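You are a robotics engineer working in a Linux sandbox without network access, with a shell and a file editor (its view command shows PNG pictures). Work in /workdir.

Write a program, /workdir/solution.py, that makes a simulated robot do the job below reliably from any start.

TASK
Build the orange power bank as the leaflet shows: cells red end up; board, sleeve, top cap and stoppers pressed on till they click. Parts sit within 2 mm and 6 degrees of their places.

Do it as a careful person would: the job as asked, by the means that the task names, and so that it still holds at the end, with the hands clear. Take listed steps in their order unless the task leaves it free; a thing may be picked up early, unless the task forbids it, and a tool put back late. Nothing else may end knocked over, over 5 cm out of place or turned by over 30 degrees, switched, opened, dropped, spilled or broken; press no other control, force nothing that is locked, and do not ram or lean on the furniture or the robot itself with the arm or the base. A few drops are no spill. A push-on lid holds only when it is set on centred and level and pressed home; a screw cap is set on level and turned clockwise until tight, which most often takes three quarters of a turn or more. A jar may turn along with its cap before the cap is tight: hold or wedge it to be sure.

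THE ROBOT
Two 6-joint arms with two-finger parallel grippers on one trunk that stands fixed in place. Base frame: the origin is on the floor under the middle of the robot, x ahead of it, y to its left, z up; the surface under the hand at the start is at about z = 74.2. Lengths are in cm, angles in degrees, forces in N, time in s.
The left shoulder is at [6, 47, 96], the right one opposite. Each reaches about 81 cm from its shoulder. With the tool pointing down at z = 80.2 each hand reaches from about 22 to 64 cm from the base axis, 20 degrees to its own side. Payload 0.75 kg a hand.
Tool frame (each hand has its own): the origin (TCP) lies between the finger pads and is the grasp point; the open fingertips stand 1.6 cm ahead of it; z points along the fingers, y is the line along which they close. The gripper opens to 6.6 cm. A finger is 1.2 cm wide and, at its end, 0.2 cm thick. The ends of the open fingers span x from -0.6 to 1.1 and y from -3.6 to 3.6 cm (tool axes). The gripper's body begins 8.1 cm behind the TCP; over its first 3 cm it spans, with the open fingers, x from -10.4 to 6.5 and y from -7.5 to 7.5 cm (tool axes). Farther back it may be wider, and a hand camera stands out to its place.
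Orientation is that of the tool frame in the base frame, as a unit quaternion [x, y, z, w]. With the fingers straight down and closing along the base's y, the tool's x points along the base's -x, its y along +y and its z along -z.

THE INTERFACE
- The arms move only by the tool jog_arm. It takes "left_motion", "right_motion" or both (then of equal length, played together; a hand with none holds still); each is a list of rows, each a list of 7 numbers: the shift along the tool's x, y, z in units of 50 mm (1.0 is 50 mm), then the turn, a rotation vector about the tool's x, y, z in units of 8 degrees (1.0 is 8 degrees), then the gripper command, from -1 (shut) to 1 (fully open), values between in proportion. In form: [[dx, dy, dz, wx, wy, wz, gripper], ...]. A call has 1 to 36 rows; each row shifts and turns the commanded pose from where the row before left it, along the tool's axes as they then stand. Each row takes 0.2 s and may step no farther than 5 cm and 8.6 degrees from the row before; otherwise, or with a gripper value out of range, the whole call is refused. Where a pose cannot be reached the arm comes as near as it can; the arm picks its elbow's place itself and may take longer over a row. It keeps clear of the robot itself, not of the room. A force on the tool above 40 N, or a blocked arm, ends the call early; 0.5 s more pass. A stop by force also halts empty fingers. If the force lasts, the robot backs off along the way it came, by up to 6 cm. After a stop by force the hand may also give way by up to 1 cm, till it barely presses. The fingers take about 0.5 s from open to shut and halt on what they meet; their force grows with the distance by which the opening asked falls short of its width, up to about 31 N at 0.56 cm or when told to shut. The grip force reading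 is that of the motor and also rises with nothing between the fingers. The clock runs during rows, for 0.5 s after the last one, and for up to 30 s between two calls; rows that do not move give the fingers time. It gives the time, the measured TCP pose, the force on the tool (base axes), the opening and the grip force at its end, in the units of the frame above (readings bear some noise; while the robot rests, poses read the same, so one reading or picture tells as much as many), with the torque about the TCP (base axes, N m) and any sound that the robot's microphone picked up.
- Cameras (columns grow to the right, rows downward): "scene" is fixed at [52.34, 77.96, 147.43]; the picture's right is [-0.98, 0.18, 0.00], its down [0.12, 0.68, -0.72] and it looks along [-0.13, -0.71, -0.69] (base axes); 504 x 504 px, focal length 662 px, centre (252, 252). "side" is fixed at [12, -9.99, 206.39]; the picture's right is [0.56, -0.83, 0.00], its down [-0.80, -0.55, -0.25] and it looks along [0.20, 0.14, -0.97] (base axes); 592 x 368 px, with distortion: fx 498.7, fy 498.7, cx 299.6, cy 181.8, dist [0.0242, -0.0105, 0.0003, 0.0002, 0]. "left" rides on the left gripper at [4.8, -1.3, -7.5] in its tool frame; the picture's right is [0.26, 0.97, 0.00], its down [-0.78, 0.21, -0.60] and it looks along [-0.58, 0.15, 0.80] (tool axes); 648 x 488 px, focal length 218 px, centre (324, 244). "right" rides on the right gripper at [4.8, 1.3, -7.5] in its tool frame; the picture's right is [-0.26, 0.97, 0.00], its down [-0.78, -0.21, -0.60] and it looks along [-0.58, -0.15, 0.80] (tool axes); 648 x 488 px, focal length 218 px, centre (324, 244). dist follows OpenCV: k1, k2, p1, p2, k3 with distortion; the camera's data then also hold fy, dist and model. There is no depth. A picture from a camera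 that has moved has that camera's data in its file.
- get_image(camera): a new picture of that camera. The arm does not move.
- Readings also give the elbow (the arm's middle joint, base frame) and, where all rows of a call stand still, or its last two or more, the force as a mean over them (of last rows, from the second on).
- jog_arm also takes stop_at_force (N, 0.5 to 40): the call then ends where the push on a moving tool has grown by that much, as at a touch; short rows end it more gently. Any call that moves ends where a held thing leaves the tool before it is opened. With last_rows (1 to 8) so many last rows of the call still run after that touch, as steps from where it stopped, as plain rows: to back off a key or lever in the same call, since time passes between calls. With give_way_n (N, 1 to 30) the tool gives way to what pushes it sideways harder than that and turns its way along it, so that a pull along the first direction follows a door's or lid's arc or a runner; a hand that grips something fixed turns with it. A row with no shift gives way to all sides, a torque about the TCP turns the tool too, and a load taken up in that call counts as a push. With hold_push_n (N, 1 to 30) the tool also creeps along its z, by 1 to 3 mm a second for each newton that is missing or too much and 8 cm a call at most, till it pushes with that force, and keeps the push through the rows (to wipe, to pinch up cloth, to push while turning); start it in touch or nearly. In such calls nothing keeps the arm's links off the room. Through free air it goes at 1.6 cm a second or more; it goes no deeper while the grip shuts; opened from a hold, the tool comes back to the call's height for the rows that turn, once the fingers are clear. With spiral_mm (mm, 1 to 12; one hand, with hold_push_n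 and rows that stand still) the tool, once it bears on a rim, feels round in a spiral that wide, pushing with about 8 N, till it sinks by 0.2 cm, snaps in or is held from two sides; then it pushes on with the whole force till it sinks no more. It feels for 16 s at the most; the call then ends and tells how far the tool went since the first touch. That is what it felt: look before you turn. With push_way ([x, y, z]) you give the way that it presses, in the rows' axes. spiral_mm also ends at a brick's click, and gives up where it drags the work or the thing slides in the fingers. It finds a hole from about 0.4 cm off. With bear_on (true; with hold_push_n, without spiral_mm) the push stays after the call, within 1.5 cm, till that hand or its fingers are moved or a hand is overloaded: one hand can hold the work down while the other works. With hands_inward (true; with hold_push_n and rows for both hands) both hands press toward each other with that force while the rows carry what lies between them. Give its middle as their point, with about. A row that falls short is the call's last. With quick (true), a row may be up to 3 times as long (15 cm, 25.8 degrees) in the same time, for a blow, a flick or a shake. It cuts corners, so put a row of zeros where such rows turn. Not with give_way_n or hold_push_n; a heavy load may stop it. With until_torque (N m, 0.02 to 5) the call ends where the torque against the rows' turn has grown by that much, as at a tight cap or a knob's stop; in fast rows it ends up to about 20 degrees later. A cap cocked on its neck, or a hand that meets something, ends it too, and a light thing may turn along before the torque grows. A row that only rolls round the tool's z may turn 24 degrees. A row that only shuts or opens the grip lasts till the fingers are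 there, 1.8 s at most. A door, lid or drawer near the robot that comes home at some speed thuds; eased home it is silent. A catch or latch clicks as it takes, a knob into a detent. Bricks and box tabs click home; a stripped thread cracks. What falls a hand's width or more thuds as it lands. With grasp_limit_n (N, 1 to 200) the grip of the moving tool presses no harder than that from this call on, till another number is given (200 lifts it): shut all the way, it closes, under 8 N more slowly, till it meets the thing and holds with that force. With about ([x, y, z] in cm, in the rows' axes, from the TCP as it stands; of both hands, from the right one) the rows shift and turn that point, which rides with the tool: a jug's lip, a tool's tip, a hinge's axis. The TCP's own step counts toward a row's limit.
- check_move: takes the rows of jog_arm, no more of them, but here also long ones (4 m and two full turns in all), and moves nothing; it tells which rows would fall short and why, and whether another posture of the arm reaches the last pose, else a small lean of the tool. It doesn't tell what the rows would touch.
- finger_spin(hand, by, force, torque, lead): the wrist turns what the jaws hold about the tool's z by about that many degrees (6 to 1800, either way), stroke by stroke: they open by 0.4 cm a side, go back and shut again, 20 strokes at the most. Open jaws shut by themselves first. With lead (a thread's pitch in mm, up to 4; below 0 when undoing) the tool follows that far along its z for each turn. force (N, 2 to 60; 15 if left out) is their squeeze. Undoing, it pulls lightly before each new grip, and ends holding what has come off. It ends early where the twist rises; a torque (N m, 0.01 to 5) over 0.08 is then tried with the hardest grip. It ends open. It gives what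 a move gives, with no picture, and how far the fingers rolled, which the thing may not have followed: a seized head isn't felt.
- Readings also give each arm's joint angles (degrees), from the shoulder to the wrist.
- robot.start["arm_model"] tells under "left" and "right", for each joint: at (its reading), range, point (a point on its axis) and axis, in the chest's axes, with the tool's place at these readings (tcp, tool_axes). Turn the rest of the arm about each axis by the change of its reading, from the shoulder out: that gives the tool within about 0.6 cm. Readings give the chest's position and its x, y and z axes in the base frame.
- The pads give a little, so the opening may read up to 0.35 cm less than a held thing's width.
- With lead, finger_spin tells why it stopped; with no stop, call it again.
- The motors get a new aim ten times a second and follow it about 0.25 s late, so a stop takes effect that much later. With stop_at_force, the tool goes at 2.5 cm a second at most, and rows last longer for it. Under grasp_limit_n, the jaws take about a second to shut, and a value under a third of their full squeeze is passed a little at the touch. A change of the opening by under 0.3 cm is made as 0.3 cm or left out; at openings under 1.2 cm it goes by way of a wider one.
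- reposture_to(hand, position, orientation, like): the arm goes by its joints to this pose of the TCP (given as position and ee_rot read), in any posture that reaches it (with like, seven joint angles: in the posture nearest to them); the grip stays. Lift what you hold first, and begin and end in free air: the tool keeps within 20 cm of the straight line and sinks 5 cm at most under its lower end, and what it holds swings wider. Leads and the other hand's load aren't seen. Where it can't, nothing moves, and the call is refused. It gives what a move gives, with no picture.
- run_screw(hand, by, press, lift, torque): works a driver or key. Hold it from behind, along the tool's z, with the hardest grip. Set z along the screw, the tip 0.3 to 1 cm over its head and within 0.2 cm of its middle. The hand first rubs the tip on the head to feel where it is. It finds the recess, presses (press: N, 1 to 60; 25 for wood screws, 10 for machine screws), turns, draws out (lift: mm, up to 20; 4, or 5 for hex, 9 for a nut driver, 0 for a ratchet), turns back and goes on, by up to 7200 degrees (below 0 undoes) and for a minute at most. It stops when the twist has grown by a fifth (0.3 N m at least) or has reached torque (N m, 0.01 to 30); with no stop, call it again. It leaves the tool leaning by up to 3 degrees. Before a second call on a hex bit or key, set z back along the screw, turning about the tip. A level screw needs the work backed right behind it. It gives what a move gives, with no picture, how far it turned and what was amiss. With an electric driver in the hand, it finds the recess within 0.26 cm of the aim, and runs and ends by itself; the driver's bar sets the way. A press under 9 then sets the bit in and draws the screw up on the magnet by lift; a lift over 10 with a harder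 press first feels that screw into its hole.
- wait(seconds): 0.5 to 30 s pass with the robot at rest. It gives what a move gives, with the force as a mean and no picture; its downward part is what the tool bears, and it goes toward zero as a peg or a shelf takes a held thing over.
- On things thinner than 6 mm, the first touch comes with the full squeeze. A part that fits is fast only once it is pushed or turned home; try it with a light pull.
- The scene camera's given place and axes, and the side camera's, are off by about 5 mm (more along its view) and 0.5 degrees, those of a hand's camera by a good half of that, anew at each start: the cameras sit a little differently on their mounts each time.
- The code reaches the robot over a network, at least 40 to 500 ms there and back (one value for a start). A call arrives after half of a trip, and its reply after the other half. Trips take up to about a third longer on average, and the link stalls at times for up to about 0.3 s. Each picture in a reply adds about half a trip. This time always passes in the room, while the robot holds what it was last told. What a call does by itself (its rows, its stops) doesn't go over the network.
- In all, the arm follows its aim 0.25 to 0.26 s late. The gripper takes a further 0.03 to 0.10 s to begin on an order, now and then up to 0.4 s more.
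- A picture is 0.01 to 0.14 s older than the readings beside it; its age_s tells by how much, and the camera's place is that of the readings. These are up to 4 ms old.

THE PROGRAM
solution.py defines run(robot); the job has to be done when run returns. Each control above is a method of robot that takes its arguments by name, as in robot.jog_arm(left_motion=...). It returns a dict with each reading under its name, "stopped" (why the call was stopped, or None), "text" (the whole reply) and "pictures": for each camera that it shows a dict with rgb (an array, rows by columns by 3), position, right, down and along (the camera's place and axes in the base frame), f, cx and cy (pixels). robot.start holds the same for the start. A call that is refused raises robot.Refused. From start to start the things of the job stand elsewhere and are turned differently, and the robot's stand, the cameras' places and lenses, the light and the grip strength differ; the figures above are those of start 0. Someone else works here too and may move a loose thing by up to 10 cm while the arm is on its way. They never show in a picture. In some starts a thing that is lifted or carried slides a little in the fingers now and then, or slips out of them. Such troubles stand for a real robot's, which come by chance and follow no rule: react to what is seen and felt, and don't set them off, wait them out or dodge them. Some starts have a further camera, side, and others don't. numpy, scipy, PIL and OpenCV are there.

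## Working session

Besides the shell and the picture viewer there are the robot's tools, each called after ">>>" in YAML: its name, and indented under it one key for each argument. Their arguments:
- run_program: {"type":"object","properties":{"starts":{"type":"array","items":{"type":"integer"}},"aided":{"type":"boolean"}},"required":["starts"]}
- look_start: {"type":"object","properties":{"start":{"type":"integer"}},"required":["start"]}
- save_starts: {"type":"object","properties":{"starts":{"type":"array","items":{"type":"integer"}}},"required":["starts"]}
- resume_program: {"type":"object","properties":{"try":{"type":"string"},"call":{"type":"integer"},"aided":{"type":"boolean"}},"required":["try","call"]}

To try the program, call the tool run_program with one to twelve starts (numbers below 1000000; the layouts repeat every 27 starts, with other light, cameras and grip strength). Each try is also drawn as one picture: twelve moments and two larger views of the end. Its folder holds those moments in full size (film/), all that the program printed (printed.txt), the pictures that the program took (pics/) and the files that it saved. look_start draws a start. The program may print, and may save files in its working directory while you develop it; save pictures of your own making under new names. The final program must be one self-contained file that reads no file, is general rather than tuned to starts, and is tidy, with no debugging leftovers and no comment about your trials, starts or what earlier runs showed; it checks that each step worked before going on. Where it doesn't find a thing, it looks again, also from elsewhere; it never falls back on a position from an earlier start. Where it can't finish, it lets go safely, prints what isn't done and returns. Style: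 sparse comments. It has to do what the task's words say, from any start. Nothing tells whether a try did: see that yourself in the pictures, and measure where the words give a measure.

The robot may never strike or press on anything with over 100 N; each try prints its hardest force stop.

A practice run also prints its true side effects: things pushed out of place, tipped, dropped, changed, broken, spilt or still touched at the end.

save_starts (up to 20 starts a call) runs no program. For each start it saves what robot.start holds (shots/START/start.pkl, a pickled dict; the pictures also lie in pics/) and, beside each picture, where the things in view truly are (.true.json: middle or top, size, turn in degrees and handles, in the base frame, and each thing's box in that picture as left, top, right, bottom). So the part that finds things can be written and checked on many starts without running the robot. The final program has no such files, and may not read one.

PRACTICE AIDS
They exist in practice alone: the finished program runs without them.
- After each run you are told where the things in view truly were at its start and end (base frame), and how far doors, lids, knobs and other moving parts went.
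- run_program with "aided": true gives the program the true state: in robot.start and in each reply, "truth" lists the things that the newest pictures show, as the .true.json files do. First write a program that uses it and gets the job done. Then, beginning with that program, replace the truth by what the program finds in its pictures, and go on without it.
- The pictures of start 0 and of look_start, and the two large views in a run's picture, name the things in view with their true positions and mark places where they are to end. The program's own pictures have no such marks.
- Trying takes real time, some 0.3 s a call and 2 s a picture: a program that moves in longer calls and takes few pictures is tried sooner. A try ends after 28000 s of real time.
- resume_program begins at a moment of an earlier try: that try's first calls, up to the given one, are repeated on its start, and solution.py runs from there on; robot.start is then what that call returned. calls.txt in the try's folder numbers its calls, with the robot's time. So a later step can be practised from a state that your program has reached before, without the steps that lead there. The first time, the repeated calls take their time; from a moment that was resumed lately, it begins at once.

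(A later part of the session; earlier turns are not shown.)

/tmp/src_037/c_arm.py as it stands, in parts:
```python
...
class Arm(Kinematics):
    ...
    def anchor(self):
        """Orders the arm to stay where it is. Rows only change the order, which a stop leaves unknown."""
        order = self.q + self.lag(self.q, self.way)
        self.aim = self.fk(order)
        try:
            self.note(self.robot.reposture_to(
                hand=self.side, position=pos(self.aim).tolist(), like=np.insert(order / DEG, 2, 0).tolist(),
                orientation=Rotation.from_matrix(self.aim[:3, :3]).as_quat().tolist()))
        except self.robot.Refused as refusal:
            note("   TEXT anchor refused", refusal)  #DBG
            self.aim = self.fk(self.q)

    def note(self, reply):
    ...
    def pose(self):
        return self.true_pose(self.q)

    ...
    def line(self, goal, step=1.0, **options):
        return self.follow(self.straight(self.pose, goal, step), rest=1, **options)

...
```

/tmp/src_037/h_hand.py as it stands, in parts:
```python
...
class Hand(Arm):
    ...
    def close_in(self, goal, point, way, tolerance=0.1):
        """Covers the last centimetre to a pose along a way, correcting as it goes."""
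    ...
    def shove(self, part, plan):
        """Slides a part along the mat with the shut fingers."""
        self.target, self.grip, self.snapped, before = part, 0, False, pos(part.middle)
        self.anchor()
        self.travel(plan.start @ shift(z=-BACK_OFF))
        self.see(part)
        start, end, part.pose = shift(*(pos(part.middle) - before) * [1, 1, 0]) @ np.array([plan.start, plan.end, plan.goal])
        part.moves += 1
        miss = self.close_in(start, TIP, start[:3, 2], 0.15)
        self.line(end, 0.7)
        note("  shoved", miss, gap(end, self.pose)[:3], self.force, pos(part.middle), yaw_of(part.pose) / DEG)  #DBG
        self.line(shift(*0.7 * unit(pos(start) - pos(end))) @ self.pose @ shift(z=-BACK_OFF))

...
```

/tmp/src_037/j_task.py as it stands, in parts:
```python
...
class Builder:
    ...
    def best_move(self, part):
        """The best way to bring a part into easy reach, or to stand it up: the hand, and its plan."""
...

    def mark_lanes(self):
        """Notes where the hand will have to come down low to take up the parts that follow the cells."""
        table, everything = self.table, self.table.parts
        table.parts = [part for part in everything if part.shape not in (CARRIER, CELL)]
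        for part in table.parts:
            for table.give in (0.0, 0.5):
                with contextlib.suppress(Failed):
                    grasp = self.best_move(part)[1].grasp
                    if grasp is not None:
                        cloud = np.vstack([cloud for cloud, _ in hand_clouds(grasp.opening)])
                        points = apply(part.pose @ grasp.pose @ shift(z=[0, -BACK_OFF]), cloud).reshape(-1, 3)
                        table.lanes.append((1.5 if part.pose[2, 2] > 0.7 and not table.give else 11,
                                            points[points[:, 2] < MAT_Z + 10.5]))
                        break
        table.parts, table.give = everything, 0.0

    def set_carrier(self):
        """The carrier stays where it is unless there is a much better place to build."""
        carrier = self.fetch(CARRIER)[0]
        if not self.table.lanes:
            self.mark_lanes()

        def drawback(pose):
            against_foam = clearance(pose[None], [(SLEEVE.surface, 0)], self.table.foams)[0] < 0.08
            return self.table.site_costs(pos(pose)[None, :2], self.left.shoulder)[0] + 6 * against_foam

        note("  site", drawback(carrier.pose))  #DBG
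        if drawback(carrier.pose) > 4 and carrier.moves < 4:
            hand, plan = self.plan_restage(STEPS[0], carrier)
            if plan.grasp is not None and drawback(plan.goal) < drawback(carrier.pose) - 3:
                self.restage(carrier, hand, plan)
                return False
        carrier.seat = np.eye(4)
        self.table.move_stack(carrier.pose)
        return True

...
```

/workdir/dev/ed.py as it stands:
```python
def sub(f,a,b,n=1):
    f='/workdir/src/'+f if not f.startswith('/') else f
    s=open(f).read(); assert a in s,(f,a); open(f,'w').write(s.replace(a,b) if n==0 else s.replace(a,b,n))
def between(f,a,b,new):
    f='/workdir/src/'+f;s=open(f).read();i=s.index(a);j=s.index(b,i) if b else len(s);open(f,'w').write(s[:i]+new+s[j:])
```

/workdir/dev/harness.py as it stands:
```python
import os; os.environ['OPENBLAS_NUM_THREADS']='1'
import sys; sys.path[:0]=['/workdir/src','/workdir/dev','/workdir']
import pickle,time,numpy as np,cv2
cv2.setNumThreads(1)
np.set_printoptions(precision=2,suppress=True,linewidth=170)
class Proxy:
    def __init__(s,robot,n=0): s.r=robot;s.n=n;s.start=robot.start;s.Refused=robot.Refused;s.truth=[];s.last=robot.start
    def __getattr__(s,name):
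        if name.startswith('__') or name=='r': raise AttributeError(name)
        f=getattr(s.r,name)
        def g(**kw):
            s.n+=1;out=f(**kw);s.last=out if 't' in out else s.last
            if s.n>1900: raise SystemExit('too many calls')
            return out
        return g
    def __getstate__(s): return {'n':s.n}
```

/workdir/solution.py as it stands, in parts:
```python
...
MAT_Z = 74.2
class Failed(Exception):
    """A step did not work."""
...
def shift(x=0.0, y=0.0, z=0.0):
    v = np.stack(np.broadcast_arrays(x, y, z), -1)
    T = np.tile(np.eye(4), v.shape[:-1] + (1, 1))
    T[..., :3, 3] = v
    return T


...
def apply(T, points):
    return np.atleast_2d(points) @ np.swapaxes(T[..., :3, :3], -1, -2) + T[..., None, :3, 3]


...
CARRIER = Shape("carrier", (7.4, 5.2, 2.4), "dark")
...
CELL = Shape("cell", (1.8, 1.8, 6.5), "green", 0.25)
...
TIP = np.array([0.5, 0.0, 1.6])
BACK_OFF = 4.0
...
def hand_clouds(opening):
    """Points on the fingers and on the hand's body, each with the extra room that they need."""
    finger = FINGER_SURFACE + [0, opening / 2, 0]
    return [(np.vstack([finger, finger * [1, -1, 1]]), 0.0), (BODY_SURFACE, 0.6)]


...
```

```bash
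cd /workdir && cat dev/ed.py && python - <<'E'
import sys; sys.path.insert(0,'dev')
from ed import *
sub('c_arm.py','''        except self.robot.Refused as refusal:
            note("   TEXT anchor refused", refusal)  #DBG''','''        except self.robot.Refused:
            note("   TEXT anchor refused")  #DBG''')
sub('h_hand.py','''        miss = self.close_in(start, TIP, start[:3, 2], 0.15)
        self.line(end, 0.7)
        note("  shoved", miss, gap''','''        self.close_in(start, TIP, start[:3, 2], 0.15)
        self.line(end, 0.7)
        note("  shoved", gap''')
between('j_task.py','    def mark_lanes(self):','    def set_carrier(self):','''    def lane(self, part):
        """How much it matters that the hand has room to take a part up, and the low points that it will pass."""
        for give in (0.0, 0.5):
            self.table.give = give
            grasp = self.best_move(part)[1].grasp
            if grasp is not None:
                cloud = np.vstack([cloud for cloud, _ in hand_clouds(grasp.opening)])
                points = apply(part.pose @ grasp.pose @ shift(z=[0, -BACK_OFF]), cloud).reshape(-1, 3)
                return 1.5 if part.pose[2, 2] > 0.7 and not give else 11, points[points[:, 2] < MAT_Z + 10.5]
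        raise Failed(f"the {part.shape.name} cannot be reached")

    def mark_lanes(self):
        """Notes the room that is needed for the parts that follow the cells."""
        table, everything = self.table, self.table.parts
        table.parts = [part for part in everything if part.shape not in (CARRIER, CELL)]
        for part in table.parts:
            with contextlib.suppress(Failed):
                table.lanes.append(self.lane(part))
        table.parts, table.give = everything, 0.0

''')
E
grep -n "def set_carrier" -B3 -A2 src/j_task.py; cat > dev/lint.py <<'E'
import ast,sys,re,collections
s=open('/workdir/solution.py').read(); t=ast.parse(s)
names=collections.Counter()
for n in ast.walk(t):
    if isinstance(n,ast.Name) and isinstance(n.ctx,ast.Load): names[n.id]+=1
    if isinstance(n,ast.Attribute) and isinstance(n.ctx,ast.Load): names[n.attr]+=1
for n in ast.walk(t):
    if isinstance(n,(ast.FunctionDef,ast.ClassDef)) and not names[n.name] and not n.name.startswith('__'): print('unused def',n.name,n.lineno)
    if isinstance(n,ast.Attribute) and isinstance(n.ctx,ast.Store) and not names[n.attr]: print('unused attr',n.attr,n.lineno)
    if isinstance(n,(ast.Import,ast.ImportFrom)):
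        for a in n.names:
            if not names[(a.asname or a.name)]: print('unused import',a.name)
    if isinstance(n,ast.FunctionDef):
        ld={x.id for x in ast.walk(n) if isinstance(x,ast.Name) and isinstance(x.ctx,ast.Load)}
        for x in ast.walk(n):
            if isinstance(x,ast.Name) and isinstance(x.ctx,ast.Store) and x.id not in ld and x.id!='_': print('unused var',x.id,x.lineno)
        for a in n.args.args:
            if a.arg not in ld and a.arg!='self': print('unused arg',a.arg,n.name,n.lineno)
for n in t.body:
    if isinstance(n,ast.Assign):
        for x in ast.walk(n):
            if isinstance(x,ast.Name) and isinstance(x.ctx,ast.Store) and not names[x.id]: print('unused global',x.id,x.lineno)
import builtins
defined={x.id for x in ast.walk(t) if isinstance(x,ast.Name) and isinstance(x.ctx,ast.Store)}|{x.name for x in ast.walk(t) if isinstance(x,(ast.FunctionDef,ast.ClassDef))}|{x.arg for x in ast.walk(t) if isinstance(x,ast.arg)}|{(a.asname or a.name) for x in ast.walk(t) if isinstance(x,(ast.Import,ast.ImportFrom)) for a in x.names}|{x.name for x in ast.walk(t) if isinstance(x,ast.ExceptHandler)}|set(dir(builtins))
for x in ast.walk(t):
    if isinstance(x,ast.Name) and x.id not in defined: print('UNDEFINED',x.id,x.lineno)
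print('long',[(i+1,len(l)) for i,l in enumerate(s.splitlines()) if len(l)>120])
E
python build.py && python dev/lint.py
```

```text
def sub(f,a,b,n=1):
    f='/workdir/src/'+f if not f.startswith('/') else f
    s=open(f).read(); assert a in s,(f,a); open(f,'w').write(s.replace(a,b) if n==0 else s.replace(a,b,n))
def between(f,a,b,new):
    f='/workdir/src/'+f;s=open(f).read();i=s.index(a);j=s.index(b,i) if b else len(s);open(f,'w').write(s[:i]+new+s[j:])
372-                table.lanes.append(self.lane(part))
373-        table.parts, table.give = everything, 0.0
374-
375:    def set_carrier(self):
376-        """The carrier stays where it is unless there is a much better place to build."""
377-        carrier = self.fetch(CARRIER)[0]
2430 lines
long [(918, 122), (1256, 121), (1264, 124), (1298, 121), (1504, 125), (1604, 123), (1620, 121), (1929, 128), (1985, 125), (2223, 121)]
```

>>> run_program:
  starts: [189,192,194]

```text
start 189: the program ran to its end; ended at 1012 s after 576 calls; force stops 0; side effects: none; picture: runs/039_start189/film.png
truly, at the start (base frame, cm): cell carrier middle [31.9, -4.6, 75.4], turned 33.0 degrees; lithium cell middle [55.4, 36.9, 77.4], turned 174.0 degrees; lithium cell middle [55.4, 26.3, 77.4], turned 161.0 degrees; lithium cell middle [55.2, 20.2, 77.4], turned 93.0 degrees; lithium cell middle [46.3, 39.5, 77.4], turned 140.0 degrees; lithium cell middle [30.8, 27.9, 77.4], turned 52.0 degrees; lithium cell middle [42.0, 20.9, 77.4], turned -39.0 degrees; contact frame middle [50.4, -1.7, 74.8], turned -148.0 degrees; charger board middle [28.3, 10.8, 75.5], turned -25.0 degrees; case sleeve middle [54.3, 9.3, 76.8], turned 95.0 degrees; top cap middle [42.5, 9.8, 74.7], turned 162.0 degrees;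 dust stopper middle [41.7, -3.8, 74.8], turned 25.0 degrees; dust stopper middle [56.0, 16.1, 74.8], turned -92.0 degrees; upper cover middle [28.5, -14.0, 74.7], turned -90.0 degrees; back shell middle [45.5, -14.5, 75.1], turned -90.0 degrees; flex cable middle [40.0, -24.0, 74.8], turned -90.0 degrees
truly, at the end (base frame, cm): cell carrier middle [25.8, 5.5, 75.4], turned 151.0 degrees; lithium cell middle [26.3, 6.5, 77.9], turned -46.0 degrees; lithium cell middle [24.4, 7.5, 77.9], turned 167.0 degrees; lithium cell middle [28.2, 5.4, 77.9], turned -42.0 degrees; lithium cell middle [23.3, 5.6, 77.9], turned -130.0 degrees; lithium cell middle [27.2, 3.4, 77.9], turned -39.0 degrees; contact frame middle [25.8, 5.5, 81.3], turned -29.0 degrees; charger board middle [25.8, 5.5, 82.5], turned 151.0 degrees; case sleeve middle [25.8, 5.5, 79.1], turned 151.0 degrees; top cap middle [25.8, 5.5, 83.4], turned 151.0 degrees; dust stopper middle [24.0, 6.5, 84.0], turned -29.0 degrees; dust stopper middle [27.5, 4.5, 84.0], turned -29.0 degrees; speaker box middle [28.5, -37.0, 75.2], turned -90.0 degrees; camera window middle [28.0, -31.0, 75.1], turned -90.0 degrees; board cleaner cap middle [15.0, 71.3, 111.6], turned 0.0 degrees; lower cover middle [28.5, -24.0, 74.7], turned -90.0 degrees
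The power bank is built.

start 192: the program ran to its end; ended at 801 s after 450 calls; force stops 0; side effects: none; picture: runs/039_start192/film.png
truly, at the start (base frame, cm): cell carrier middle [39.5, 17.4, 75.4], turned 106.0 degrees; lithium cell middle [50.5, 41.2, 77.4], turned 141.0 degrees; lithium cell middle [49.8, 18.3, 77.4], turned -106.0 degrees; lithium cell middle [56.9, 16.8, 77.4], turned 72.0 degrees; lithium cell middle [46.1, 38.1, 77.4], turned 162.0 degrees; lithium cell middle [27.2, 21.5, 77.4], turned -76.0 degrees; lithium cell middle [28.2, 14.5, 77.4], turned 9.0 degrees; contact frame middle [43.7, 6.6, 74.8], turned -14.0 degrees; charger board middle [32.6, 8.2, 75.5], turned -36.0 degrees; case sleeve middle [54.0, -2.3, 76.8], turned -60.0 degrees; top cap middle [39.8, 42.7, 74.7], turned -106.0 degrees; dust stopper middle [34.7, 1.9, 74.8], turned 169.0 degrees; dust stopper middle [24.4, 27.3, 74.8], turned 36.0 degrees; upper cover middle [28.5, -14.0, 74.7], turned -90.0 degrees; back shell middle [45.5, -14.5, 75.1], turned -90.0 degrees; flex cable middle [40.0, -24.0, 74.8], turned -90.0 degrees
truly, at the end (base frame, cm): cell carrier middle [39.7, 15.6, 75.4], turned 167.0 degrees; lithium cell middle [42.1, 16.2, 77.9], turned 87.0 degrees; lithium cell middle [37.3, 15.1, 77.9], turned 99.0 degrees; lithium cell middle [37.8, 17.2, 77.9], turned 22.0 degrees; lithium cell middle [39.9, 16.7, 77.9], turned -121.0 degrees; lithium cell middle [41.6, 14.1, 77.9], turned -34.0 degrees; lithium cell middle [39.4, 14.6, 77.9], turned 26.0 degrees; contact frame middle [39.7, 15.6, 81.3], turned -13.0 degrees; charger board middle [39.7, 15.6, 82.5], turned -14.0 degrees; case sleeve middle [39.7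, 15.6, 79.1], turned 167.0 degrees; top cap middle [39.7, 15.6, 83.4], turned -13.0 degrees; dust stopper middle [41.6, 15.2, 84.0], turned 167.0 degrees; dust stopper middle [37.7, 16.1, 84.0], turned -13.0 degrees; speaker box middle [28.5, -37.0, 75.2], turned -90.0 degrees; camera window middle [28.0, -31.0, 75.1], turned -90.0 degrees; lower cover middle [28.5, -24.0, 74.7], turned -90.0 degrees
The power bank is built.

start 194: the program ran to its end; ended at 910 s after 491 calls; force stops 0; side effects: none; picture: runs/039_start194/film.png
truly, at the start (base frame, cm): cell carrier middle [55.5, -2.9, 75.4], turned 105.0 degrees; lithium cell middle [55.8, 34.2, 77.4], turned 18.0 degrees; lithium cell middle [52.1, 28.1, 77.4], turned -165.0 degrees; lithium cell middle [48.5, -7.2, 77.4], turned -54.0 degrees; lithium cell middle [35.1, 42.8, 77.4], turned -118.0 degrees; lithium cell middle [38.0, 29.0, 77.4], turned -162.0 degrees; lithium cell middle [42.3, 19.4, 77.4], turned 149.0 degrees; contact frame middle [27.3, 24.2, 74.8], turned -177.0 degrees; charger board middle [34.4, -2.6, 75.4], turned -51.0 degrees; case sleeve middle [56.4, 16.3, 76.8], turned -123.0 degrees; top cap middle [44.8, 11.9, 74.7], turned 116.0 degrees; dust stopper middle [34.9, 22.5, 74.8], turned -157.0 degrees; dust stopper middle [37.4, 4.9, 74.8], turned -148.0 degrees; upper cover middle [28.5, -14.0, 74.7], turned -90.0 degrees; lower cover middle [28.5, -24.0, 74.7], turned -90.0 degrees; back shell middle [45.5, -14.5, 75.1], turned -90.0 degrees
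truly, at the end (base frame, cm): cell carrier middle [25.8, 4.8, 75.4], turned -10.0 degrees; lithium cell middle [23.4, 4.1, 77.9], turned -54.0 degrees; lithium cell middle [28.1, 5.5, 77.9], turned -146.0 degrees; lithium cell middle [27.8, 3.4, 77.9], turned -150.0 degrees; lithium cell middle [25.6, 3.7, 77.9], turned 141.0 degrees; lithium cell middle [25.9, 5.9, 77.9], turned 151.0 degrees; lithium cell middle [23.8, 6.2, 77.9], turned -4.0 degrees; contact frame middle [25.8, 4.8, 81.3], turned 170.0 degrees; charger board middle [25.8, 4.8, 82.5], turned 170.0 degrees; case sleeve middle [25.8, 4.8, 79.1], turned 170.0 degrees; top cap middle [25.8, 4.8, 83.4], turned 170.0 degrees; dust stopper middle [23.8, 5.2, 84.0], turned 170.0 degrees; dust stopper middle [27.7, 4.5, 84.0], turned -9.0 degrees; speaker box middle [28.5, -37.0, 75.2], turned -90.0 degrees; camera window middle [28.0, -31.0, 75.1], turned -90.0 degrees; lower cover middle [28.5, -24.0, 74.7], turned -90.0 degrees
The power bank is built.
```

```bash
cd /workdir && cp solution.py /tmp/final_039.py && cp -r src /tmp/src_039 && python build.py dbg 10 1500
```

```text
2511 lines
```

>>> run_program:
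  starts: [190,191,193,195,196,197,199,202,203,206,210,211]
  aided: true

```text
start 190: the program ran to its end; ended at 968 s after 579 calls; force stops 0; side effects: none; picture: runs/040_start190/film.png
truly, at the start (base frame, cm): cell carrier middle [39.0, 13.7, 75.4], turned 165.0 degrees; lithium cell middle [49.5, 37.7, 77.4], turned 157.0 degrees; lithium cell middle [50.2, 27.3, 77.4], turned 17.0 degrees; lithium cell middle [49.1, 5.8, 77.4], turned -83.0 degrees; lithium cell middle [41.7, 41.8, 77.4], turned -75.0 degrees; lithium cell middle [34.4, 39.4, 77.4], turned 136.0 degrees; lithium cell middle [36.7, 7.4, 77.4], turned -94.0 degrees; contact frame middle [43.5, -3.8, 74.8], turned 92.0 degrees; charger board middle [30.0, -5.9, 75.0], turned -165.0 degrees; case sleeve middle [53.8, 14.1, 76.8], turned -70.0 degrees; top cap middle [26.7, 6.1, 74.7], turned 161.0 degrees; dust stopper middle [37.7, 33.1, 74.8], turned 150.0 degrees; dust stopper middle [53.4, 5.8, 74.8], turned 57.0 degrees; upper cover middle [28.5, -14.0, 74.7], turned -90.0 degrees; back shell middle [45.5, -14.5, 75.1], turned -90.0 degrees; flex cable middle [40.0, -24.0, 74.8], turned -90.0 degrees
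truly, at the end (base frame, cm): cell carrier middle [34.5, 23.9, 75.4], turned 177.0 degrees; lithium cell middle [32.3, 22.9, 77.9], turned -148.0 degrees; lithium cell middle [36.7, 24.9, 77.9], turned -159.0 degrees; lithium cell middle [34.5, 25.0, 77.9], turned 29.0 degrees; lithium cell middle [32.4, 25.1, 77.9], turned 109.0 degrees; lithium cell middle [34.4, 22.8, 77.9], turned -83.0 degrees; contact frame middle [34.5, 23.9, 81.3], turned -3.0 degrees; charger board middle [34.5, 23.9, 82.5], turned 177.0 degrees; case sleeve middle [34.5, 23.9, 79.0], turned -3.0 degrees; top cap middle [34.5, 23.9, 83.4], turned 177.0 degrees; dust stopper middle [32.5, 24.0, 84.0], turned -3.0 degrees; dust stopper middle [36.5, 23.8, 84.0], turned -4.0 degrees; speaker box middle [28.5, -37.0, 75.2], turned -90.0 degrees; camera window middle [28.0, -31.0, 75.1], turned -90.0 degrees; lower cover middle [28.5, -24.0, 74.7], turned -90.0 degrees; board cleaner bottle middle [15.0, 71.3, 103.4], turned 0.0 degrees
The power bank is built.
END calls 579 t 967.9 cpu 151

start 191: the program ran to its end; ended at 782 s after 472 calls; force stops 0; side effects: none; picture: runs/040_start191/film.png
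truly, at the start (base frame, cm): cell carrier middle [50.7, 20.3, 75.4], turned -93.0 degrees; lithium cell middle [61.0, 40.4, 77.4], turned -6.0 degrees; lithium cell middle [59.8, 35.0, 77.4], turned -157.0 degrees; lithium cell middle [61.8, 25.4, 77.4], turned -96.0 degrees; lithium cell middle [49.5, 51.3, 74.9], turned 2.0 degrees; lithium cell middle [33.4, 45.9, 77.4], turned 78.0 degrees; lithium cell middle [42.8, 15.4, 77.4], turned 11.0 degrees; contact frame middle [33.8, 27.5, 74.8], turned -63.0 degrees; charger board middle [62.2, 17.0, 75.0], turned -151.0 degrees; case sleeve middle [54.9, 1.6, 76.8], turned -77.0 degrees; top cap middle [36.1, 39.4, 74.7], turned -23.0 degrees; dust stopper middle [54.9, 43.8, 74.8], turned -125.0 degrees; dust stopper middle [43.8, 20.5, 74.8], turned 59.0 degrees; upper cover middle [33.5, -9.0, 74.7], turned -90.0 degrees; lower cover middle [33.5, -19.0, 74.7], turned -90.0 degrees; camera window middle [33.0, -26.0, 75.1], turned -90.0 degrees
truly, at the end (base frame, cm): cell carrier middle [31.2, 11.7, 75.4], turned -75.0 degrees; lithium cell middle [29.6, 13.6, 77.9], turned -70.0 degrees; lithium cell middle [30.7, 9.3, 77.9], turned 138.0 degrees; lithium cell middle [32.8, 9.9, 77.9], turned -174.0 degrees; lithium cell middle [31.7, 14.1, 77.9], turned 10.0 degrees; lithium cell middle [32.3, 12.0, 77.9], turned 95.0 degrees; lithium cell middle [30.1, 11.4, 77.9], turned -11.0 degrees; contact frame middle [31.2, 11.7, 81.3], turned -75.0 degrees; charger board middle [31.2, 11.7, 82.5], turned 105.0 degrees; case sleeve middle [31.2, 11.7, 79.1], turned -75.0 degrees; top cap middle [31.2, 11.7, 83.4], turned -75.0 degrees; dust stopper middle [30.7, 13.6, 84.0], turned 106.0 degrees; dust stopper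 middle [31.7, 9.8, 84.0], turned 105.0 degrees; speaker box middle [33.5, -32.0, 75.2], turned -90.0 degrees; camera window middle [33.0, -26.0, 75.1], turned -90.0 degrees; lower cover middle [33.5, -19.0, 74.7], turned -90.0 degrees
The power bank is built.
END calls 472 t 781.9 cpu 116

start 193: the program ran to its end; ended at 852 s after 498 calls; force stops 0; side effects: none; picture: runs/040_start193/film.png
truly, at the start (base frame, cm): cell carrier middle [53.9, -3.7, 75.4], turned -165.0 degrees; lithium cell middle [49.2, 37.9, 77.4], turned 5.0 degrees; lithium cell middle [46.7, 20.9, 77.4], turned 172.0 degrees; lithium cell middle [44.6, 13.6, 77.4], turned 169.0 degrees; lithium cell middle [42.4, 39.4, 77.4], turned -149.0 degrees; lithium cell middle [31.6, 23.0, 77.4], turned 95.0 degrees; lithium cell middle [27.6, 22.7, 77.4], turned -57.0 degrees; contact frame middle [34.9, -4.7, 74.8], turned -167.0 degrees; charger board middle [45.1, 6.9, 75.0], turned -131.0 degrees; case sleeve middle [57.8, 19.4, 76.8], turned -120.0 degrees; top cap middle [27.7, 31.7, 74.7], turned 133.0 degrees; dust stopper middle [43.3, 0.9, 74.8], turned 152.0 degrees; dust stopper middle [59.1, 7.5, 74.7], turned 89.0 degrees; upper cover middle [28.5, -14.0, 74.7], turned -90.0 degrees; back shell middle [45.5, -14.5, 75.1], turned -90.0 degrees; lower cover middle [28.5, -24.0, 74.7], turned -90.0 degrees
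truly, at the end (base frame, cm): cell carrier middle [26.0, 6.4, 75.4], turned -77.0 degrees; lithium cell middle [24.9, 6.1, 77.9], turned 108.0 degrees; lithium cell middle [25.5, 4.0, 77.9], turned 137.0 degrees; lithium cell middle [27.1, 6.6, 77.9], turned -133.0 degrees; lithium cell middle [27.6, 4.5, 77.9], turned -26.0 degrees; lithium cell middle [26.6, 8.8, 77.9], turned -137.0 degrees; contact frame middle [26.0, 6.4, 81.3], turned 103.0 degrees; charger board middle [26.0, 6.4, 82.5], turned -77.0 degrees; case sleeve middle [26.0, 6.4, 79.1], turned -77.0 degrees; top cap middle [26.0, 6.4, 83.4], turned 103.0 degrees; dust stopper middle [26.5, 4.4, 84.0], turned 103.0 degrees; dust stopper middle [25.5, 8.3, 84.0], turned 104.0 degrees; speaker box middle [28.5, -37.0, 75.2], turned -90.0 degrees; camera window middle [28.0, -31.0, 75.1], turned -90.0 degrees; board cleaner cap middle [15.0, 71.3, 111.6], turned 0.0 degrees; lower cover middle [28.5, -24.0, 74.7], turned -90.0 degrees
The power bank is built.
END calls 498 t 851.5 cpu 151

start 195: the program ran to its end; ended at 949 s after 631 calls; force stops 0; side effects: none; picture: runs/040_start195/film.png
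truly, at the start (base frame, cm): cell carrier middle [45.9, 17.2, 75.4], turned -125.0 degrees; lithium cell middle [61.4, 46.5, 74.9], turned 178.0 degrees; lithium cell middle [54.2, 19.2, 77.4], turned -70.0 degrees; lithium cell middle [49.1, 4.3, 77.4], turned -38.0 degrees; lithium cell middle [35.2, 26.5, 77.4], turned 27.0 degrees; lithium cell middle [36.8, 22.0, 77.4], turned 106.0 degrees; lithium cell middle [30.7, 22.7, 77.4], turned 177.0 degrees; contact frame middle [42.4, 1.8, 74.8], turned -73.0 degrees; charger board middle [42.6, -6.7, 75.0], turned -155.0 degrees; case sleeve middle [57.3, 2.9, 76.8], turned 89.0 degrees; top cap middle [38.2, 34.2, 74.7], turned -176.0 degrees; dust stopper middle [29.1, 2.5, 74.8], turned -42.0 degrees; dust stopper middle [57.5, 14.1, 74.8], turned -80.0 degrees; upper cover middle [33.5, -14.0, 74.7], turned -90.0 degrees; back shell middle [50.5, -14.5, 75.1], turned -90.0 degrees; lower cover middle [33.5, -24.0, 74.7], turned -90.0 degrees
truly, at the end (base frame, cm): cell carrier middle [58.3, 40.2, 75.4], turned -14.0 degrees; lithium cell middle [56.5, 41.8, 77.9], turned -130.0 degrees; lithium cell middle [55.9, 39.7, 77.9], turned -47.0 degrees; lithium cell middle [60.8, 40.8, 77.9], turned 19.0 degrees; lithium cell middle [60.2, 38.6, 77.9], turned 46.0 degrees; lithium cell middle [58.1, 39.2, 77.9], turned 148.0 degrees; lithium cell middle [58.6, 41.3, 77.9], turned -71.0 degrees; contact frame middle [58.4, 40.2, 81.3], turned -14.0 degrees; charger board middle [58.4, 40.2, 82.5], turned -14.0 degrees; case sleeve middle [58.3, 40.2, 79.1], turned -14.0 degrees; top cap middle [58.3, 40.2, 83.4], turned 166.0 degrees; dust stopper middle [60.3, 39.7, 84.0], turned -14.0 degrees; dust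 stopper middle [56.4, 40.7, 84.0], turned 163.0 degrees; speaker box middle [33.5, -37.0, 75.2], turned -90.0 degrees; camera window middle [33.0, -31.0, 75.1], turned -90.0 degrees; lower cover middle [33.5, -24.0, 74.7], turned -90.0 degrees
The power bank is built.
END calls 631 t 949.1 cpu 118

start 196: the program ran to its end; ended at 944 s after 498 calls; force stops 0; side effects: none; picture: runs/040_start196/film.png
truly, at the start (base frame, cm): cell carrier middle [33.2, 33.3, 75.4], turned -108.0 degrees; lithium cell middle [45.7, 38.6, 77.4], turned 68.0 degrees; lithium cell middle [47.0, 29.5, 77.4], turned -50.0 degrees; lithium cell middle [57.2, 22.2, 77.4], turned 4.0 degrees; lithium cell middle [34.9, 41.9, 77.4], turned 92.0 degrees; lithium cell middle [34.6, 21.3, 77.4], turned 81.0 degrees; lithium cell middle [26.5, 16.6, 77.4], turned 38.0 degrees; contact frame middle [42.5, 18.4, 74.8], turned -88.0 degrees; charger board middle [41.4, 8.8, 75.0], turned -170.0 degrees; case sleeve middle [44.0, -1.3, 76.8], turned -105.0 degrees; top cap middle [55.9, 35.2, 74.7], turned 76.0 degrees; dust stopper middle [46.9, 6.0, 74.8], turned 32.0 degrees; dust stopper middle [59.4, 6.0, 74.5], turned -9.0 degrees; upper cover middle [28.5, -14.0, 74.7], turned -90.0 degrees; back shell middle [45.5, -14.5, 75.1], turned -90.0 degrees; flex cable middle [40.0, -24.0, 74.8], turned -90.0 degrees
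truly, at the end (base frame, cm): cell carrier middle [33.9, 26.4, 75.4], turned -75.0 degrees; lithium cell middle [33.5, 24.0, 77.9], turned 4.0 degrees; lithium cell middle [32.9, 26.1, 77.9], turned -63.0 degrees; lithium cell middle [35.6, 24.6, 77.9], turned -109.0 degrees; lithium cell middle [34.4, 28.8, 77.9], turned -25.0 degrees; lithium cell middle [35.0, 26.7, 77.9], turned 158.0 degrees; lithium cell middle [32.3, 28.3, 77.9], turned -145.0 degrees; contact frame middle [33.9, 26.4, 81.3], turned -75.0 degrees; charger board middle [33.9, 26.4, 82.5], turned -75.0 degrees; case sleeve middle [33.9, 26.4, 79.1], turned 105.0 degrees; top cap middle [33.9, 26.4, 83.4], turned -75.0 degrees; dust stopper middle [34.4, 24.5, 84.0], turned 105.0 degrees; dust stopper middle [33.4, 28.4, 84.0], turned -74.0 degrees; speaker box middle [28.5, -37.0, 75.2], turned -90.0 degrees; camera window middle [28.0, -31.0, 75.1], turned -90.0 degrees; board cleaner bottle middle [15.0, 71.3, 103.4], turned 0.0 degrees
The power bank is built.
END calls 498 t 943.5 cpu 145

start 197: the program ran to its end; ended at 844 s after 509 calls; force stops 0; side effects: none; picture: runs/040_start197/film.png
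truly, at the start (base frame, cm): cell carrier middle [50.4, 9.6, 75.4], turned -52.0 degrees; lithium cell middle [58.8, 39.6, 77.4], turned -142.0 degrees; lithium cell middle [60.2, 33.9, 77.4], turned 102.0 degrees; lithium cell middle [58.5, 22.7, 77.4], turned -37.0 degrees; lithium cell middle [50.6, 40.2, 77.4], turned -23.0 degrees; lithium cell middle [43.0, 32.2, 77.4], turned 161.0 degrees; lithium cell middle [38.7, 16.2, 77.4], turned 135.0 degrees; contact frame middle [39.6, 8.7, 74.8], turned -117.0 degrees; charger board middle [36.3, 0.1, 75.7], turned -99.0 degrees; case sleeve middle [52.7, -2.3, 76.8], turned -55.0 degrees; top cap middle [35.7, 37.3, 74.7], turned 149.0 degrees; dust stopper middle [29.2, 24.6, 74.8], turned 90.0 degrees; dust stopper middle [58.1, 6.2, 74.8], turned -167.0 degrees; upper cover middle [33.5, -14.0, 74.7], turned -90.0 degrees; lower cover middle [33.5, -24.0, 74.7], turned -90.0 degrees; back shell middle [50.5, -14.5, 75.1], turned -90.0 degrees
truly, at the end (base frame, cm): cell carrier middle [37.0, 24.8, 75.4], turned -105.0 degrees; lithium cell middle [38.1, 24.5, 77.9], turned -162.0 degrees; lithium cell middle [37.5, 22.4, 77.9], turned 118.0 degrees; lithium cell middle [38.6, 26.5, 77.9], turned -165.0 degrees; lithium cell middle [36.5, 27.1, 77.9], turned 86.0 degrees; lithium cell middle [36.0, 25.0, 77.9], turned 152.0 degrees; lithium cell middle [35.3, 22.9, 77.9], turned 78.0 degrees; contact frame middle [37.0, 24.7, 81.3], turned -105.0 degrees; charger board middle [37.0, 24.7, 82.5], turned -105.0 degrees; case sleeve middle [37.0, 24.8, 79.1], turned 75.0 degrees; top cap middle [37.0, 24.8, 83.4], turned 75.0 degrees; dust stopper middle [36.5, 22.8, 84.0], turned 74.0 degrees; dust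 stopper middle [37.5, 26.7, 84.0], turned 76.0 degrees; speaker box middle [33.5, -37.0, 75.2], turned -90.0 degrees; camera window middle [33.0, -31.0, 75.1], turned -90.0 degrees; board cleaner bottle middle [20.0, 71.3, 103.4], turned 0.0 degrees
The power bank is built.
END calls 509 t 844.4 cpu 133

start 199: the program ran to its end; ended at 926 s after 539 calls; force stops 0; side effects: none; picture: runs/040_start199/film.png
truly, at the start (base frame, cm): cell carrier middle [57.5, 22.6, 75.4], turned -103.0 degrees; lithium cell middle [55.7, 38.5, 77.4], turned 106.0 degrees; lithium cell middle [50.0, 24.3, 77.4], turned 100.0 degrees; lithium cell middle [52.4, 7.4, 77.4], turned 28.0 degrees; lithium cell middle [36.6, 27.4, 77.4], turned 137.0 degrees; lithium cell middle [33.8, 34.8, 77.4], turned -128.0 degrees; lithium cell middle [33.8, 11.6, 77.4], turned 8.0 degrees; contact frame middle [45.1, 3.8, 74.8], turned 167.0 degrees; charger board middle [40.1, 12.7, 75.0], turned -1.0 degrees; case sleeve middle [27.5, -4.8, 76.8], turned 166.0 degrees; top cap middle [27.4, 20.7, 74.7], turned 68.0 degrees; dust stopper middle [50.3, 40.0, 74.8], turned 61.0 degrees; dust stopper middle [46.7, 12.7, 74.8], turned -36.0 degrees; upper cover middle [28.5, -14.0, 74.7], turned -90.0 degrees; back shell middle [45.5, -14.5, 75.1], turned -90.0 degrees; flex cable middle [40.0, -24.0, 74.8], turned -90.0 degrees
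truly, at the end (base frame, cm): cell carrier middle [55.1, 28.3, 75.4], turned 2.0 degrees; lithium cell middle [53.0, 27.1, 77.9], turned 103.0 degrees; lithium cell middle [57.3, 29.5, 77.9], turned 31.0 degrees; lithium cell middle [52.9, 29.3, 77.9], turned 35.0 degrees; lithium cell middle [57.4, 27.3, 77.9], turned 171.0 degrees; lithium cell middle [55.0, 29.4, 77.9], turned -18.0 degrees; lithium cell middle [55.1, 27.2, 77.9], turned 48.0 degrees; contact frame middle [55.1, 28.3, 81.3], turned -178.0 degrees; charger board middle [55.1, 28.3, 82.5], turned 2.0 degrees; case sleeve middle [55.1, 28.3, 79.1], turned 2.0 degrees; top cap middle [55.1, 28.3, 83.4], turned 2.0 degrees; dust stopper middle [53.1, 28.2, 84.0], turned 1.0 degrees; dust stopper middle [57.1, 28.4, 84.0], turned 3.0 degrees; speaker box middle [28.5, -37.0, 75.2], turned -90.0 degrees; camera window middle [28.0, -31.0, 75.1], turned -90.0 degrees; lower cover middle [28.5, -24.0, 74.7], turned -90.0 degrees
The power bank is built.
END calls 539 t 925.8 cpu 122

start 202: the program ran to its end; ended at 919 s after 559 calls; force stops 0; side effects: none; picture: runs/040_start202/film.png
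truly, at the start (base frame, cm): cell carrier middle [50.1, 12.2, 75.4], turned 14.0 degrees; lithium cell middle [47.0, 34.5, 77.4], turned -90.0 degrees; lithium cell middle [57.0, 28.9, 77.4], turned 108.0 degrees; lithium cell middle [43.3, 18.7, 77.4], turned -133.0 degrees; lithium cell middle [38.0, 37.0, 77.4], turned 179.0 degrees; lithium cell middle [35.8, 32.8, 77.4], turned 71.0 degrees; lithium cell middle [37.7, 21.6, 77.4], turned 87.0 degrees; contact frame middle [42.0, -0.1, 74.8], turned -103.0 degrees; charger board middle [30.6, -2.7, 75.4], turned -50.0 degrees; case sleeve middle [58.1, -2.3, 76.8], turned 61.0 degrees; top cap middle [29.0, 32.3, 74.7], turned -103.0 degrees; dust stopper middle [48.1, 2.1, 74.8], turned 65.0 degrees; dust stopper middle [43.1, 6.8, 74.8], turned -63.0 degrees; upper cover middle [28.5, -14.0, 74.7], turned -90.0 degrees; back shell middle [45.5, -14.5, 75.1], turned -90.0 degrees; flex cable middle [40.0, -24.0, 74.8], turned -90.0 degrees
truly, at the end (base frame, cm): cell carrier middle [37.8, 14.7, 75.4], turned 90.0 degrees; lithium cell middle [36.7, 14.7, 77.9], turned -135.0 degrees; lithium cell middle [38.9, 12.5, 77.9], turned 53.0 degrees; lithium cell middle [36.7, 12.5, 77.9], turned 44.0 degrees; contact frame middle [37.8, 14.7, 81.3], turned -91.0 degrees; charger board middle [37.8, 14.7, 82.5], turned -91.0 degrees; case sleeve middle [37.8, 14.7, 79.1], turned -91.0 degrees; top cap middle [37.8, 14.7, 83.4], turned -91.0 degrees; dust stopper middle [37.8, 12.7, 84.0], turned 89.0 degrees; dust stopper middle [37.9, 16.7, 84.0], turned 90.0 degrees; speaker box middle [28.5, -37.0, 75.2], turned -90.0 degrees; camera window middle [28.0, -31.0, 75.1], turned -90.0 degrees; lower cover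 middle [28.5, -24.0, 74.7], turned -90.0 degrees; flex cable middle [40.0, -24.0, 74.8], turned -90.0 degrees; upper cover middle [28.5, -14.0, 74.7], turned -90.0 degrees
The power bank is built.
END calls 559 t 919.5 cpu 161

start 203: the program ran to its end; ended at 768 s after 467 calls; force stops 0; side effects: none; picture: runs/040_start203/film.png
truly, at the start (base frame, cm): cell carrier middle [42.8, 18.9, 75.4], turned -141.0 degrees; lithium cell middle [53.8, 30.0, 77.4], turned 82.0 degrees; lithium cell middle [54.1, 35.4, 77.4], turned 140.0 degrees; lithium cell middle [56.7, 12.1, 77.4], turned 180.0 degrees; lithium cell middle [31.9, 32.3, 77.4], turned 50.0 degrees; lithium cell middle [31.2, 37.4, 77.4], turned 164.0 degrees; lithium cell middle [36.1, 27.9, 77.4], turned -104.0 degrees; contact frame middle [53.5, 19.2, 74.8], turned 39.0 degrees; charger board middle [31.3, 15.9, 75.7], turned 41.0 degrees; case sleeve middle [44.1, 7.7, 76.8], turned -84.0 degrees; top cap middle [53.5, 45.5, 74.7], turned 95.0 degrees; dust stopper middle [26.2, 33.3, 74.8], turned 60.0 degrees; dust stopper middle [28.8, 5.8, 74.8], turned -98.0 degrees; upper cover middle [28.5, -9.0, 74.7], turned -90.0 degrees; back shell middle [45.5, -9.5, 75.1], turned -90.0 degrees; flex cable middle [40.0, -19.0, 74.8], turned -90.0 degrees
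truly, at the end (base frame, cm): cell carrier middle [43.5, 18.3, 75.4], turned -139.0 degrees; lithium cell middle [41.2, 17.7, 77.9], turned -14.0 degrees; lithium cell middle [44.5, 20.6, 77.9], turned -160.0 degrees; lithium cell middle [42.6, 16.1, 77.9], turned -64.0 degrees; lithium cell middle [44.3, 17.5, 77.9], turned 53.0 degrees; lithium cell middle [46.0, 19.0, 77.9], turned -1.0 degrees; lithium cell middle [42.9, 19.2, 77.9], turned -104.0 degrees; contact frame middle [43.6, 18.4, 81.3], turned -139.0 degrees; charger board middle [43.6, 18.4, 82.5], turned 41.0 degrees; case sleeve middle [43.5, 18.3, 79.1], turned -139.0 degrees; top cap middle [43.5, 18.3, 83.4], turned 41.0 degrees; dust stopper middle [45.1, 19.7, 84.0], turned 44.0 degrees; dust stopper middle [42.0, 17.0, 84.0], turned -139.0 degrees; speaker box middle [28.5, -32.0, 75.2], turned -90.0 degrees; camera window middle [28.0, -26.0, 75.1], turned -90.0 degrees; lower cover middle [28.5, -19.0, 74.7], turned -90.0 degrees
The power bank is built.
END calls 467 t 768.4 cpu 122

start 206: the program ran to its end; ended at 2180 s after 1278 calls; force stops 0; side effects: none; picture: runs/040_start206/film.png
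truly, at the start (base frame, cm): cell carrier middle [52.5, 6.3, 75.4], turned -178.0 degrees; lithium cell middle [36.6, 31.7, 77.4], turned 28.0 degrees; lithium cell middle [47.0, 29.5, 77.4], turned -50.0 degrees; lithium cell middle [57.3, -4.7, 77.4], turned 142.0 degrees; lithium cell middle [29.7, 41.7, 77.4], turned -63.0 degrees; lithium cell middle [29.9, 25.6, 77.4], turned -93.0 degrees; lithium cell middle [35.0, 22.7, 77.4], turned 90.0 degrees; contact frame middle [33.0, -6.0, 74.8], turned 178.0 degrees; charger board middle [27.7, 11.3, 75.4], turned 155.0 degrees; case sleeve middle [42.0, 14.3, 76.8], turned -176.0 degrees; top cap middle [29.9, 34.0, 74.7], turned -104.0 degrees; dust stopper middle [51.6, 16.3, 74.8], turned -140.0 degrees; dust stopper middle [57.0, 23.9, 74.8], turned 13.0 degrees; upper cover middle [28.5, -14.0, 74.7], turned -90.0 degrees; lower cover middle [28.5, -24.0, 74.7], turned -90.0 degrees; back shell middle [45.5, -14.5, 75.1], turned -90.0 degrees
truly, at the end (base frame, cm): cell carrier middle [55.5, 38.9, 75.4], turned -147.0 degrees; lithium cell middle [55.0, 39.8, 77.9], turned 43.0 degrees; lithium cell middle [58.0, 39.2, 77.9], turned 90.0 degrees; lithium cell middle [54.3, 36.8, 77.9], turned 34.0 degrees; lithium cell middle [56.1, 38.0, 77.9], turned -45.0 degrees; lithium cell middle [56.8, 41.0, 77.9], turned 157.0 degrees; contact frame middle [55.6, 38.9, 81.3], turned -147.0 degrees; charger board middle [55.6, 38.9, 82.5], turned 33.0 degrees; case sleeve middle [55.5, 38.9, 79.1], turned -147.0 degrees; top cap middle [55.5, 38.9, 83.4], turned 33.0 degrees; dust stopper middle [57.2, 40.0, 84.0], turned -147.0 degrees; dust stopper middle [53.9, 37.9, 84.0], turned 34.0 degrees; speaker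 box middle [28.5, -37.0, 75.2], turned -90.0 degrees; camera window middle [28.0, -31.0, 75.1], turned -90.0 degrees; lower cover middle [28.5, -24.0, 74.7], turned -90.0 degrees; board cleaner bottle middle [15.0, 71.3, 103.4], turned 0.0 degrees
The power bank is built.
END calls 1278 t 2180.0 cpu 573

start 210: the program ran to its end; ended at 5882 s after 1661 calls; force stops 0; side effects: none; picture: runs/040_start210/film.png
truly, at the start (base frame, cm): cell carrier middle [47.1, 6.2, 75.4], turned -58.0 degrees; lithium cell middle [43.7, 37.9, 77.4], turned 88.0 degrees; lithium cell middle [47.0, 29.5, 77.4], turned -50.0 degrees; lithium cell middle [46.4, -6.2, 77.4], turned -138.0 degrees; lithium cell middle [38.0, 30.0, 77.4], turned -34.0 degrees; lithium cell middle [37.1, 21.8, 77.4], turned 162.0 degrees; lithium cell middle [26.7, 34.5, 77.4], turned 6.0 degrees; contact frame middle [37.4, -3.1, 74.8], turned 174.0 degrees; charger board middle [57.4, 4.0, 75.0], turned -17.0 degrees; case sleeve middle [55.8, 34.7, 76.8], turned -77.0 degrees; top cap middle [26.9, 22.2, 74.7], turned 91.0 degrees; dust stopper middle [36.9, 5.1, 74.8], turned -152.0 degrees; dust stopper middle [58.8, -2.0, 74.7], turned 0.0 degrees; upper cover middle [28.5, -14.0, 74.7], turned -90.0 degrees; back shell middle [45.5, -14.5, 75.1], turned -90.0 degrees; flex cable middle [40.0, -24.0, 74.8], turned -90.0 degrees
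truly, at the end (base frame, cm): cell carrier middle [39.5, 12.1, 75.4], turned -75.0 degrees; lithium cell middle [38.4, 11.8, 77.9], turned 61.0 degrees; lithium cell middle [39.0, 9.7, 77.9], turned -104.0 degrees; lithium cell middle [39.9, 14.5, 77.9], turned 147.0 degrees; lithium cell middle [40.6, 12.4, 77.9], turned 7.0 degrees; lithium cell middle [37.9, 14.0, 77.9], turned 139.0 degrees; lithium cell middle [41.1, 10.3, 77.9], turned 6.0 degrees; contact frame middle [39.5, 12.1, 81.3], turned 105.0 degrees; charger board middle [39.5, 12.1, 82.5], turned -75.0 degrees; case sleeve middle [39.5, 12.1, 79.1], turned -75.0 degrees; top cap middle [39.5, 12.1, 83.4], turned 105.0 degrees; dust stopper middle [40.0, 10.2, 84.0], turned 105.0 degrees; dust stopper middle [58.6, -3.2, 74.7], turned -69.0 degrees; board cleaner bottle middle [15.0, 71.3, 103.4], turned 0.0 degrees; speaker box middle [28.5, -37.0, 75.2], turned -90.0 degrees; camera window middle [28.0, -31.0, 75.1], turned -90.0 degrees
too many failures
END calls 1661 t 5882.1 cpu 4685

start 211: the program ran to its end; ended at 1398 s after 619 calls; force stops 0; side effects: none; picture: runs/040_start211/film.png
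truly, at the start (base frame, cm): cell carrier middle [45.6, 7.3, 75.4], turned 7.0 degrees; lithium cell middle [48.0, 33.6, 77.4], turned -46.0 degrees; lithium cell middle [61.7, 33.3, 77.4], turned 147.0 degrees; lithium cell middle [49.8, 15.0, 77.4], turned -92.0 degrees; lithium cell middle [41.6, 41.6, 77.4], turned -27.0 degrees; lithium cell middle [54.7, 40.0, 77.4], turned 114.0 degrees; lithium cell middle [48.0, 28.4, 77.4], turned -76.0 degrees; contact frame middle [60.3, -4.5, 74.8], turned -20.0 degrees; charger board middle [56.1, 16.6, 75.0], turned 98.0 degrees; case sleeve middle [59.0, 5.1, 76.8], turned 59.0 degrees; top cap middle [39.6, 24.2, 74.7], turned 36.0 degrees; dust stopper middle [63.8, 15.9, 74.8], turned 62.0 degrees; dust stopper middle [48.3, -6.0, 74.8], turned -122.0 degrees; upper cover middle [38.5, -14.0, 74.7], turned -90.0 degrees; lower cover middle [38.5, -24.0, 74.7], turned -90.0 degrees; camera window middle [38.0, -31.0, 75.1], turned -90.0 degrees
truly, at the end (base frame, cm): cell carrier middle [42.3, 34.3, 75.4], turned 151.0 degrees; lithium cell middle [39.9, 34.4, 77.9], turned -59.0 degrees; lithium cell middle [44.8, 34.1, 77.9], turned 88.0 degrees; lithium cell middle [41.8, 33.3, 77.9], turned -69.0 degrees; lithium cell middle [42.9, 35.2, 77.9], turned 59.0 degrees; lithium cell middle [41.0, 36.3, 77.9], turned 6.0 degrees; lithium cell middle [43.8, 32.3, 77.9], turned -57.0 degrees; contact frame middle [42.4, 34.3, 81.3], turned 151.0 degrees; charger board middle [42.4, 34.3, 82.5], turned 151.0 degrees; case sleeve middle [42.3, 34.3, 79.1], turned -29.0 degrees; top cap middle [42.3, 34.3, 83.4], turned -29.0 degrees; dust stopper middle [44.1, 33.3, 84.0], turned 150.0 degrees; dust stopper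 middle [40.6, 35.2, 84.0], turned -29.0 degrees; board cleaner cap middle [25.0, 71.3, 111.6], turned 0.0 degrees; board cleaner bottle middle [25.0, 71.3, 103.4], turned 0.0 degrees; speaker box middle [38.5, -37.0, 75.2], turned -90.0 degrees
The power bank is built.
END calls 619 t 1397.9 cpu 251
```

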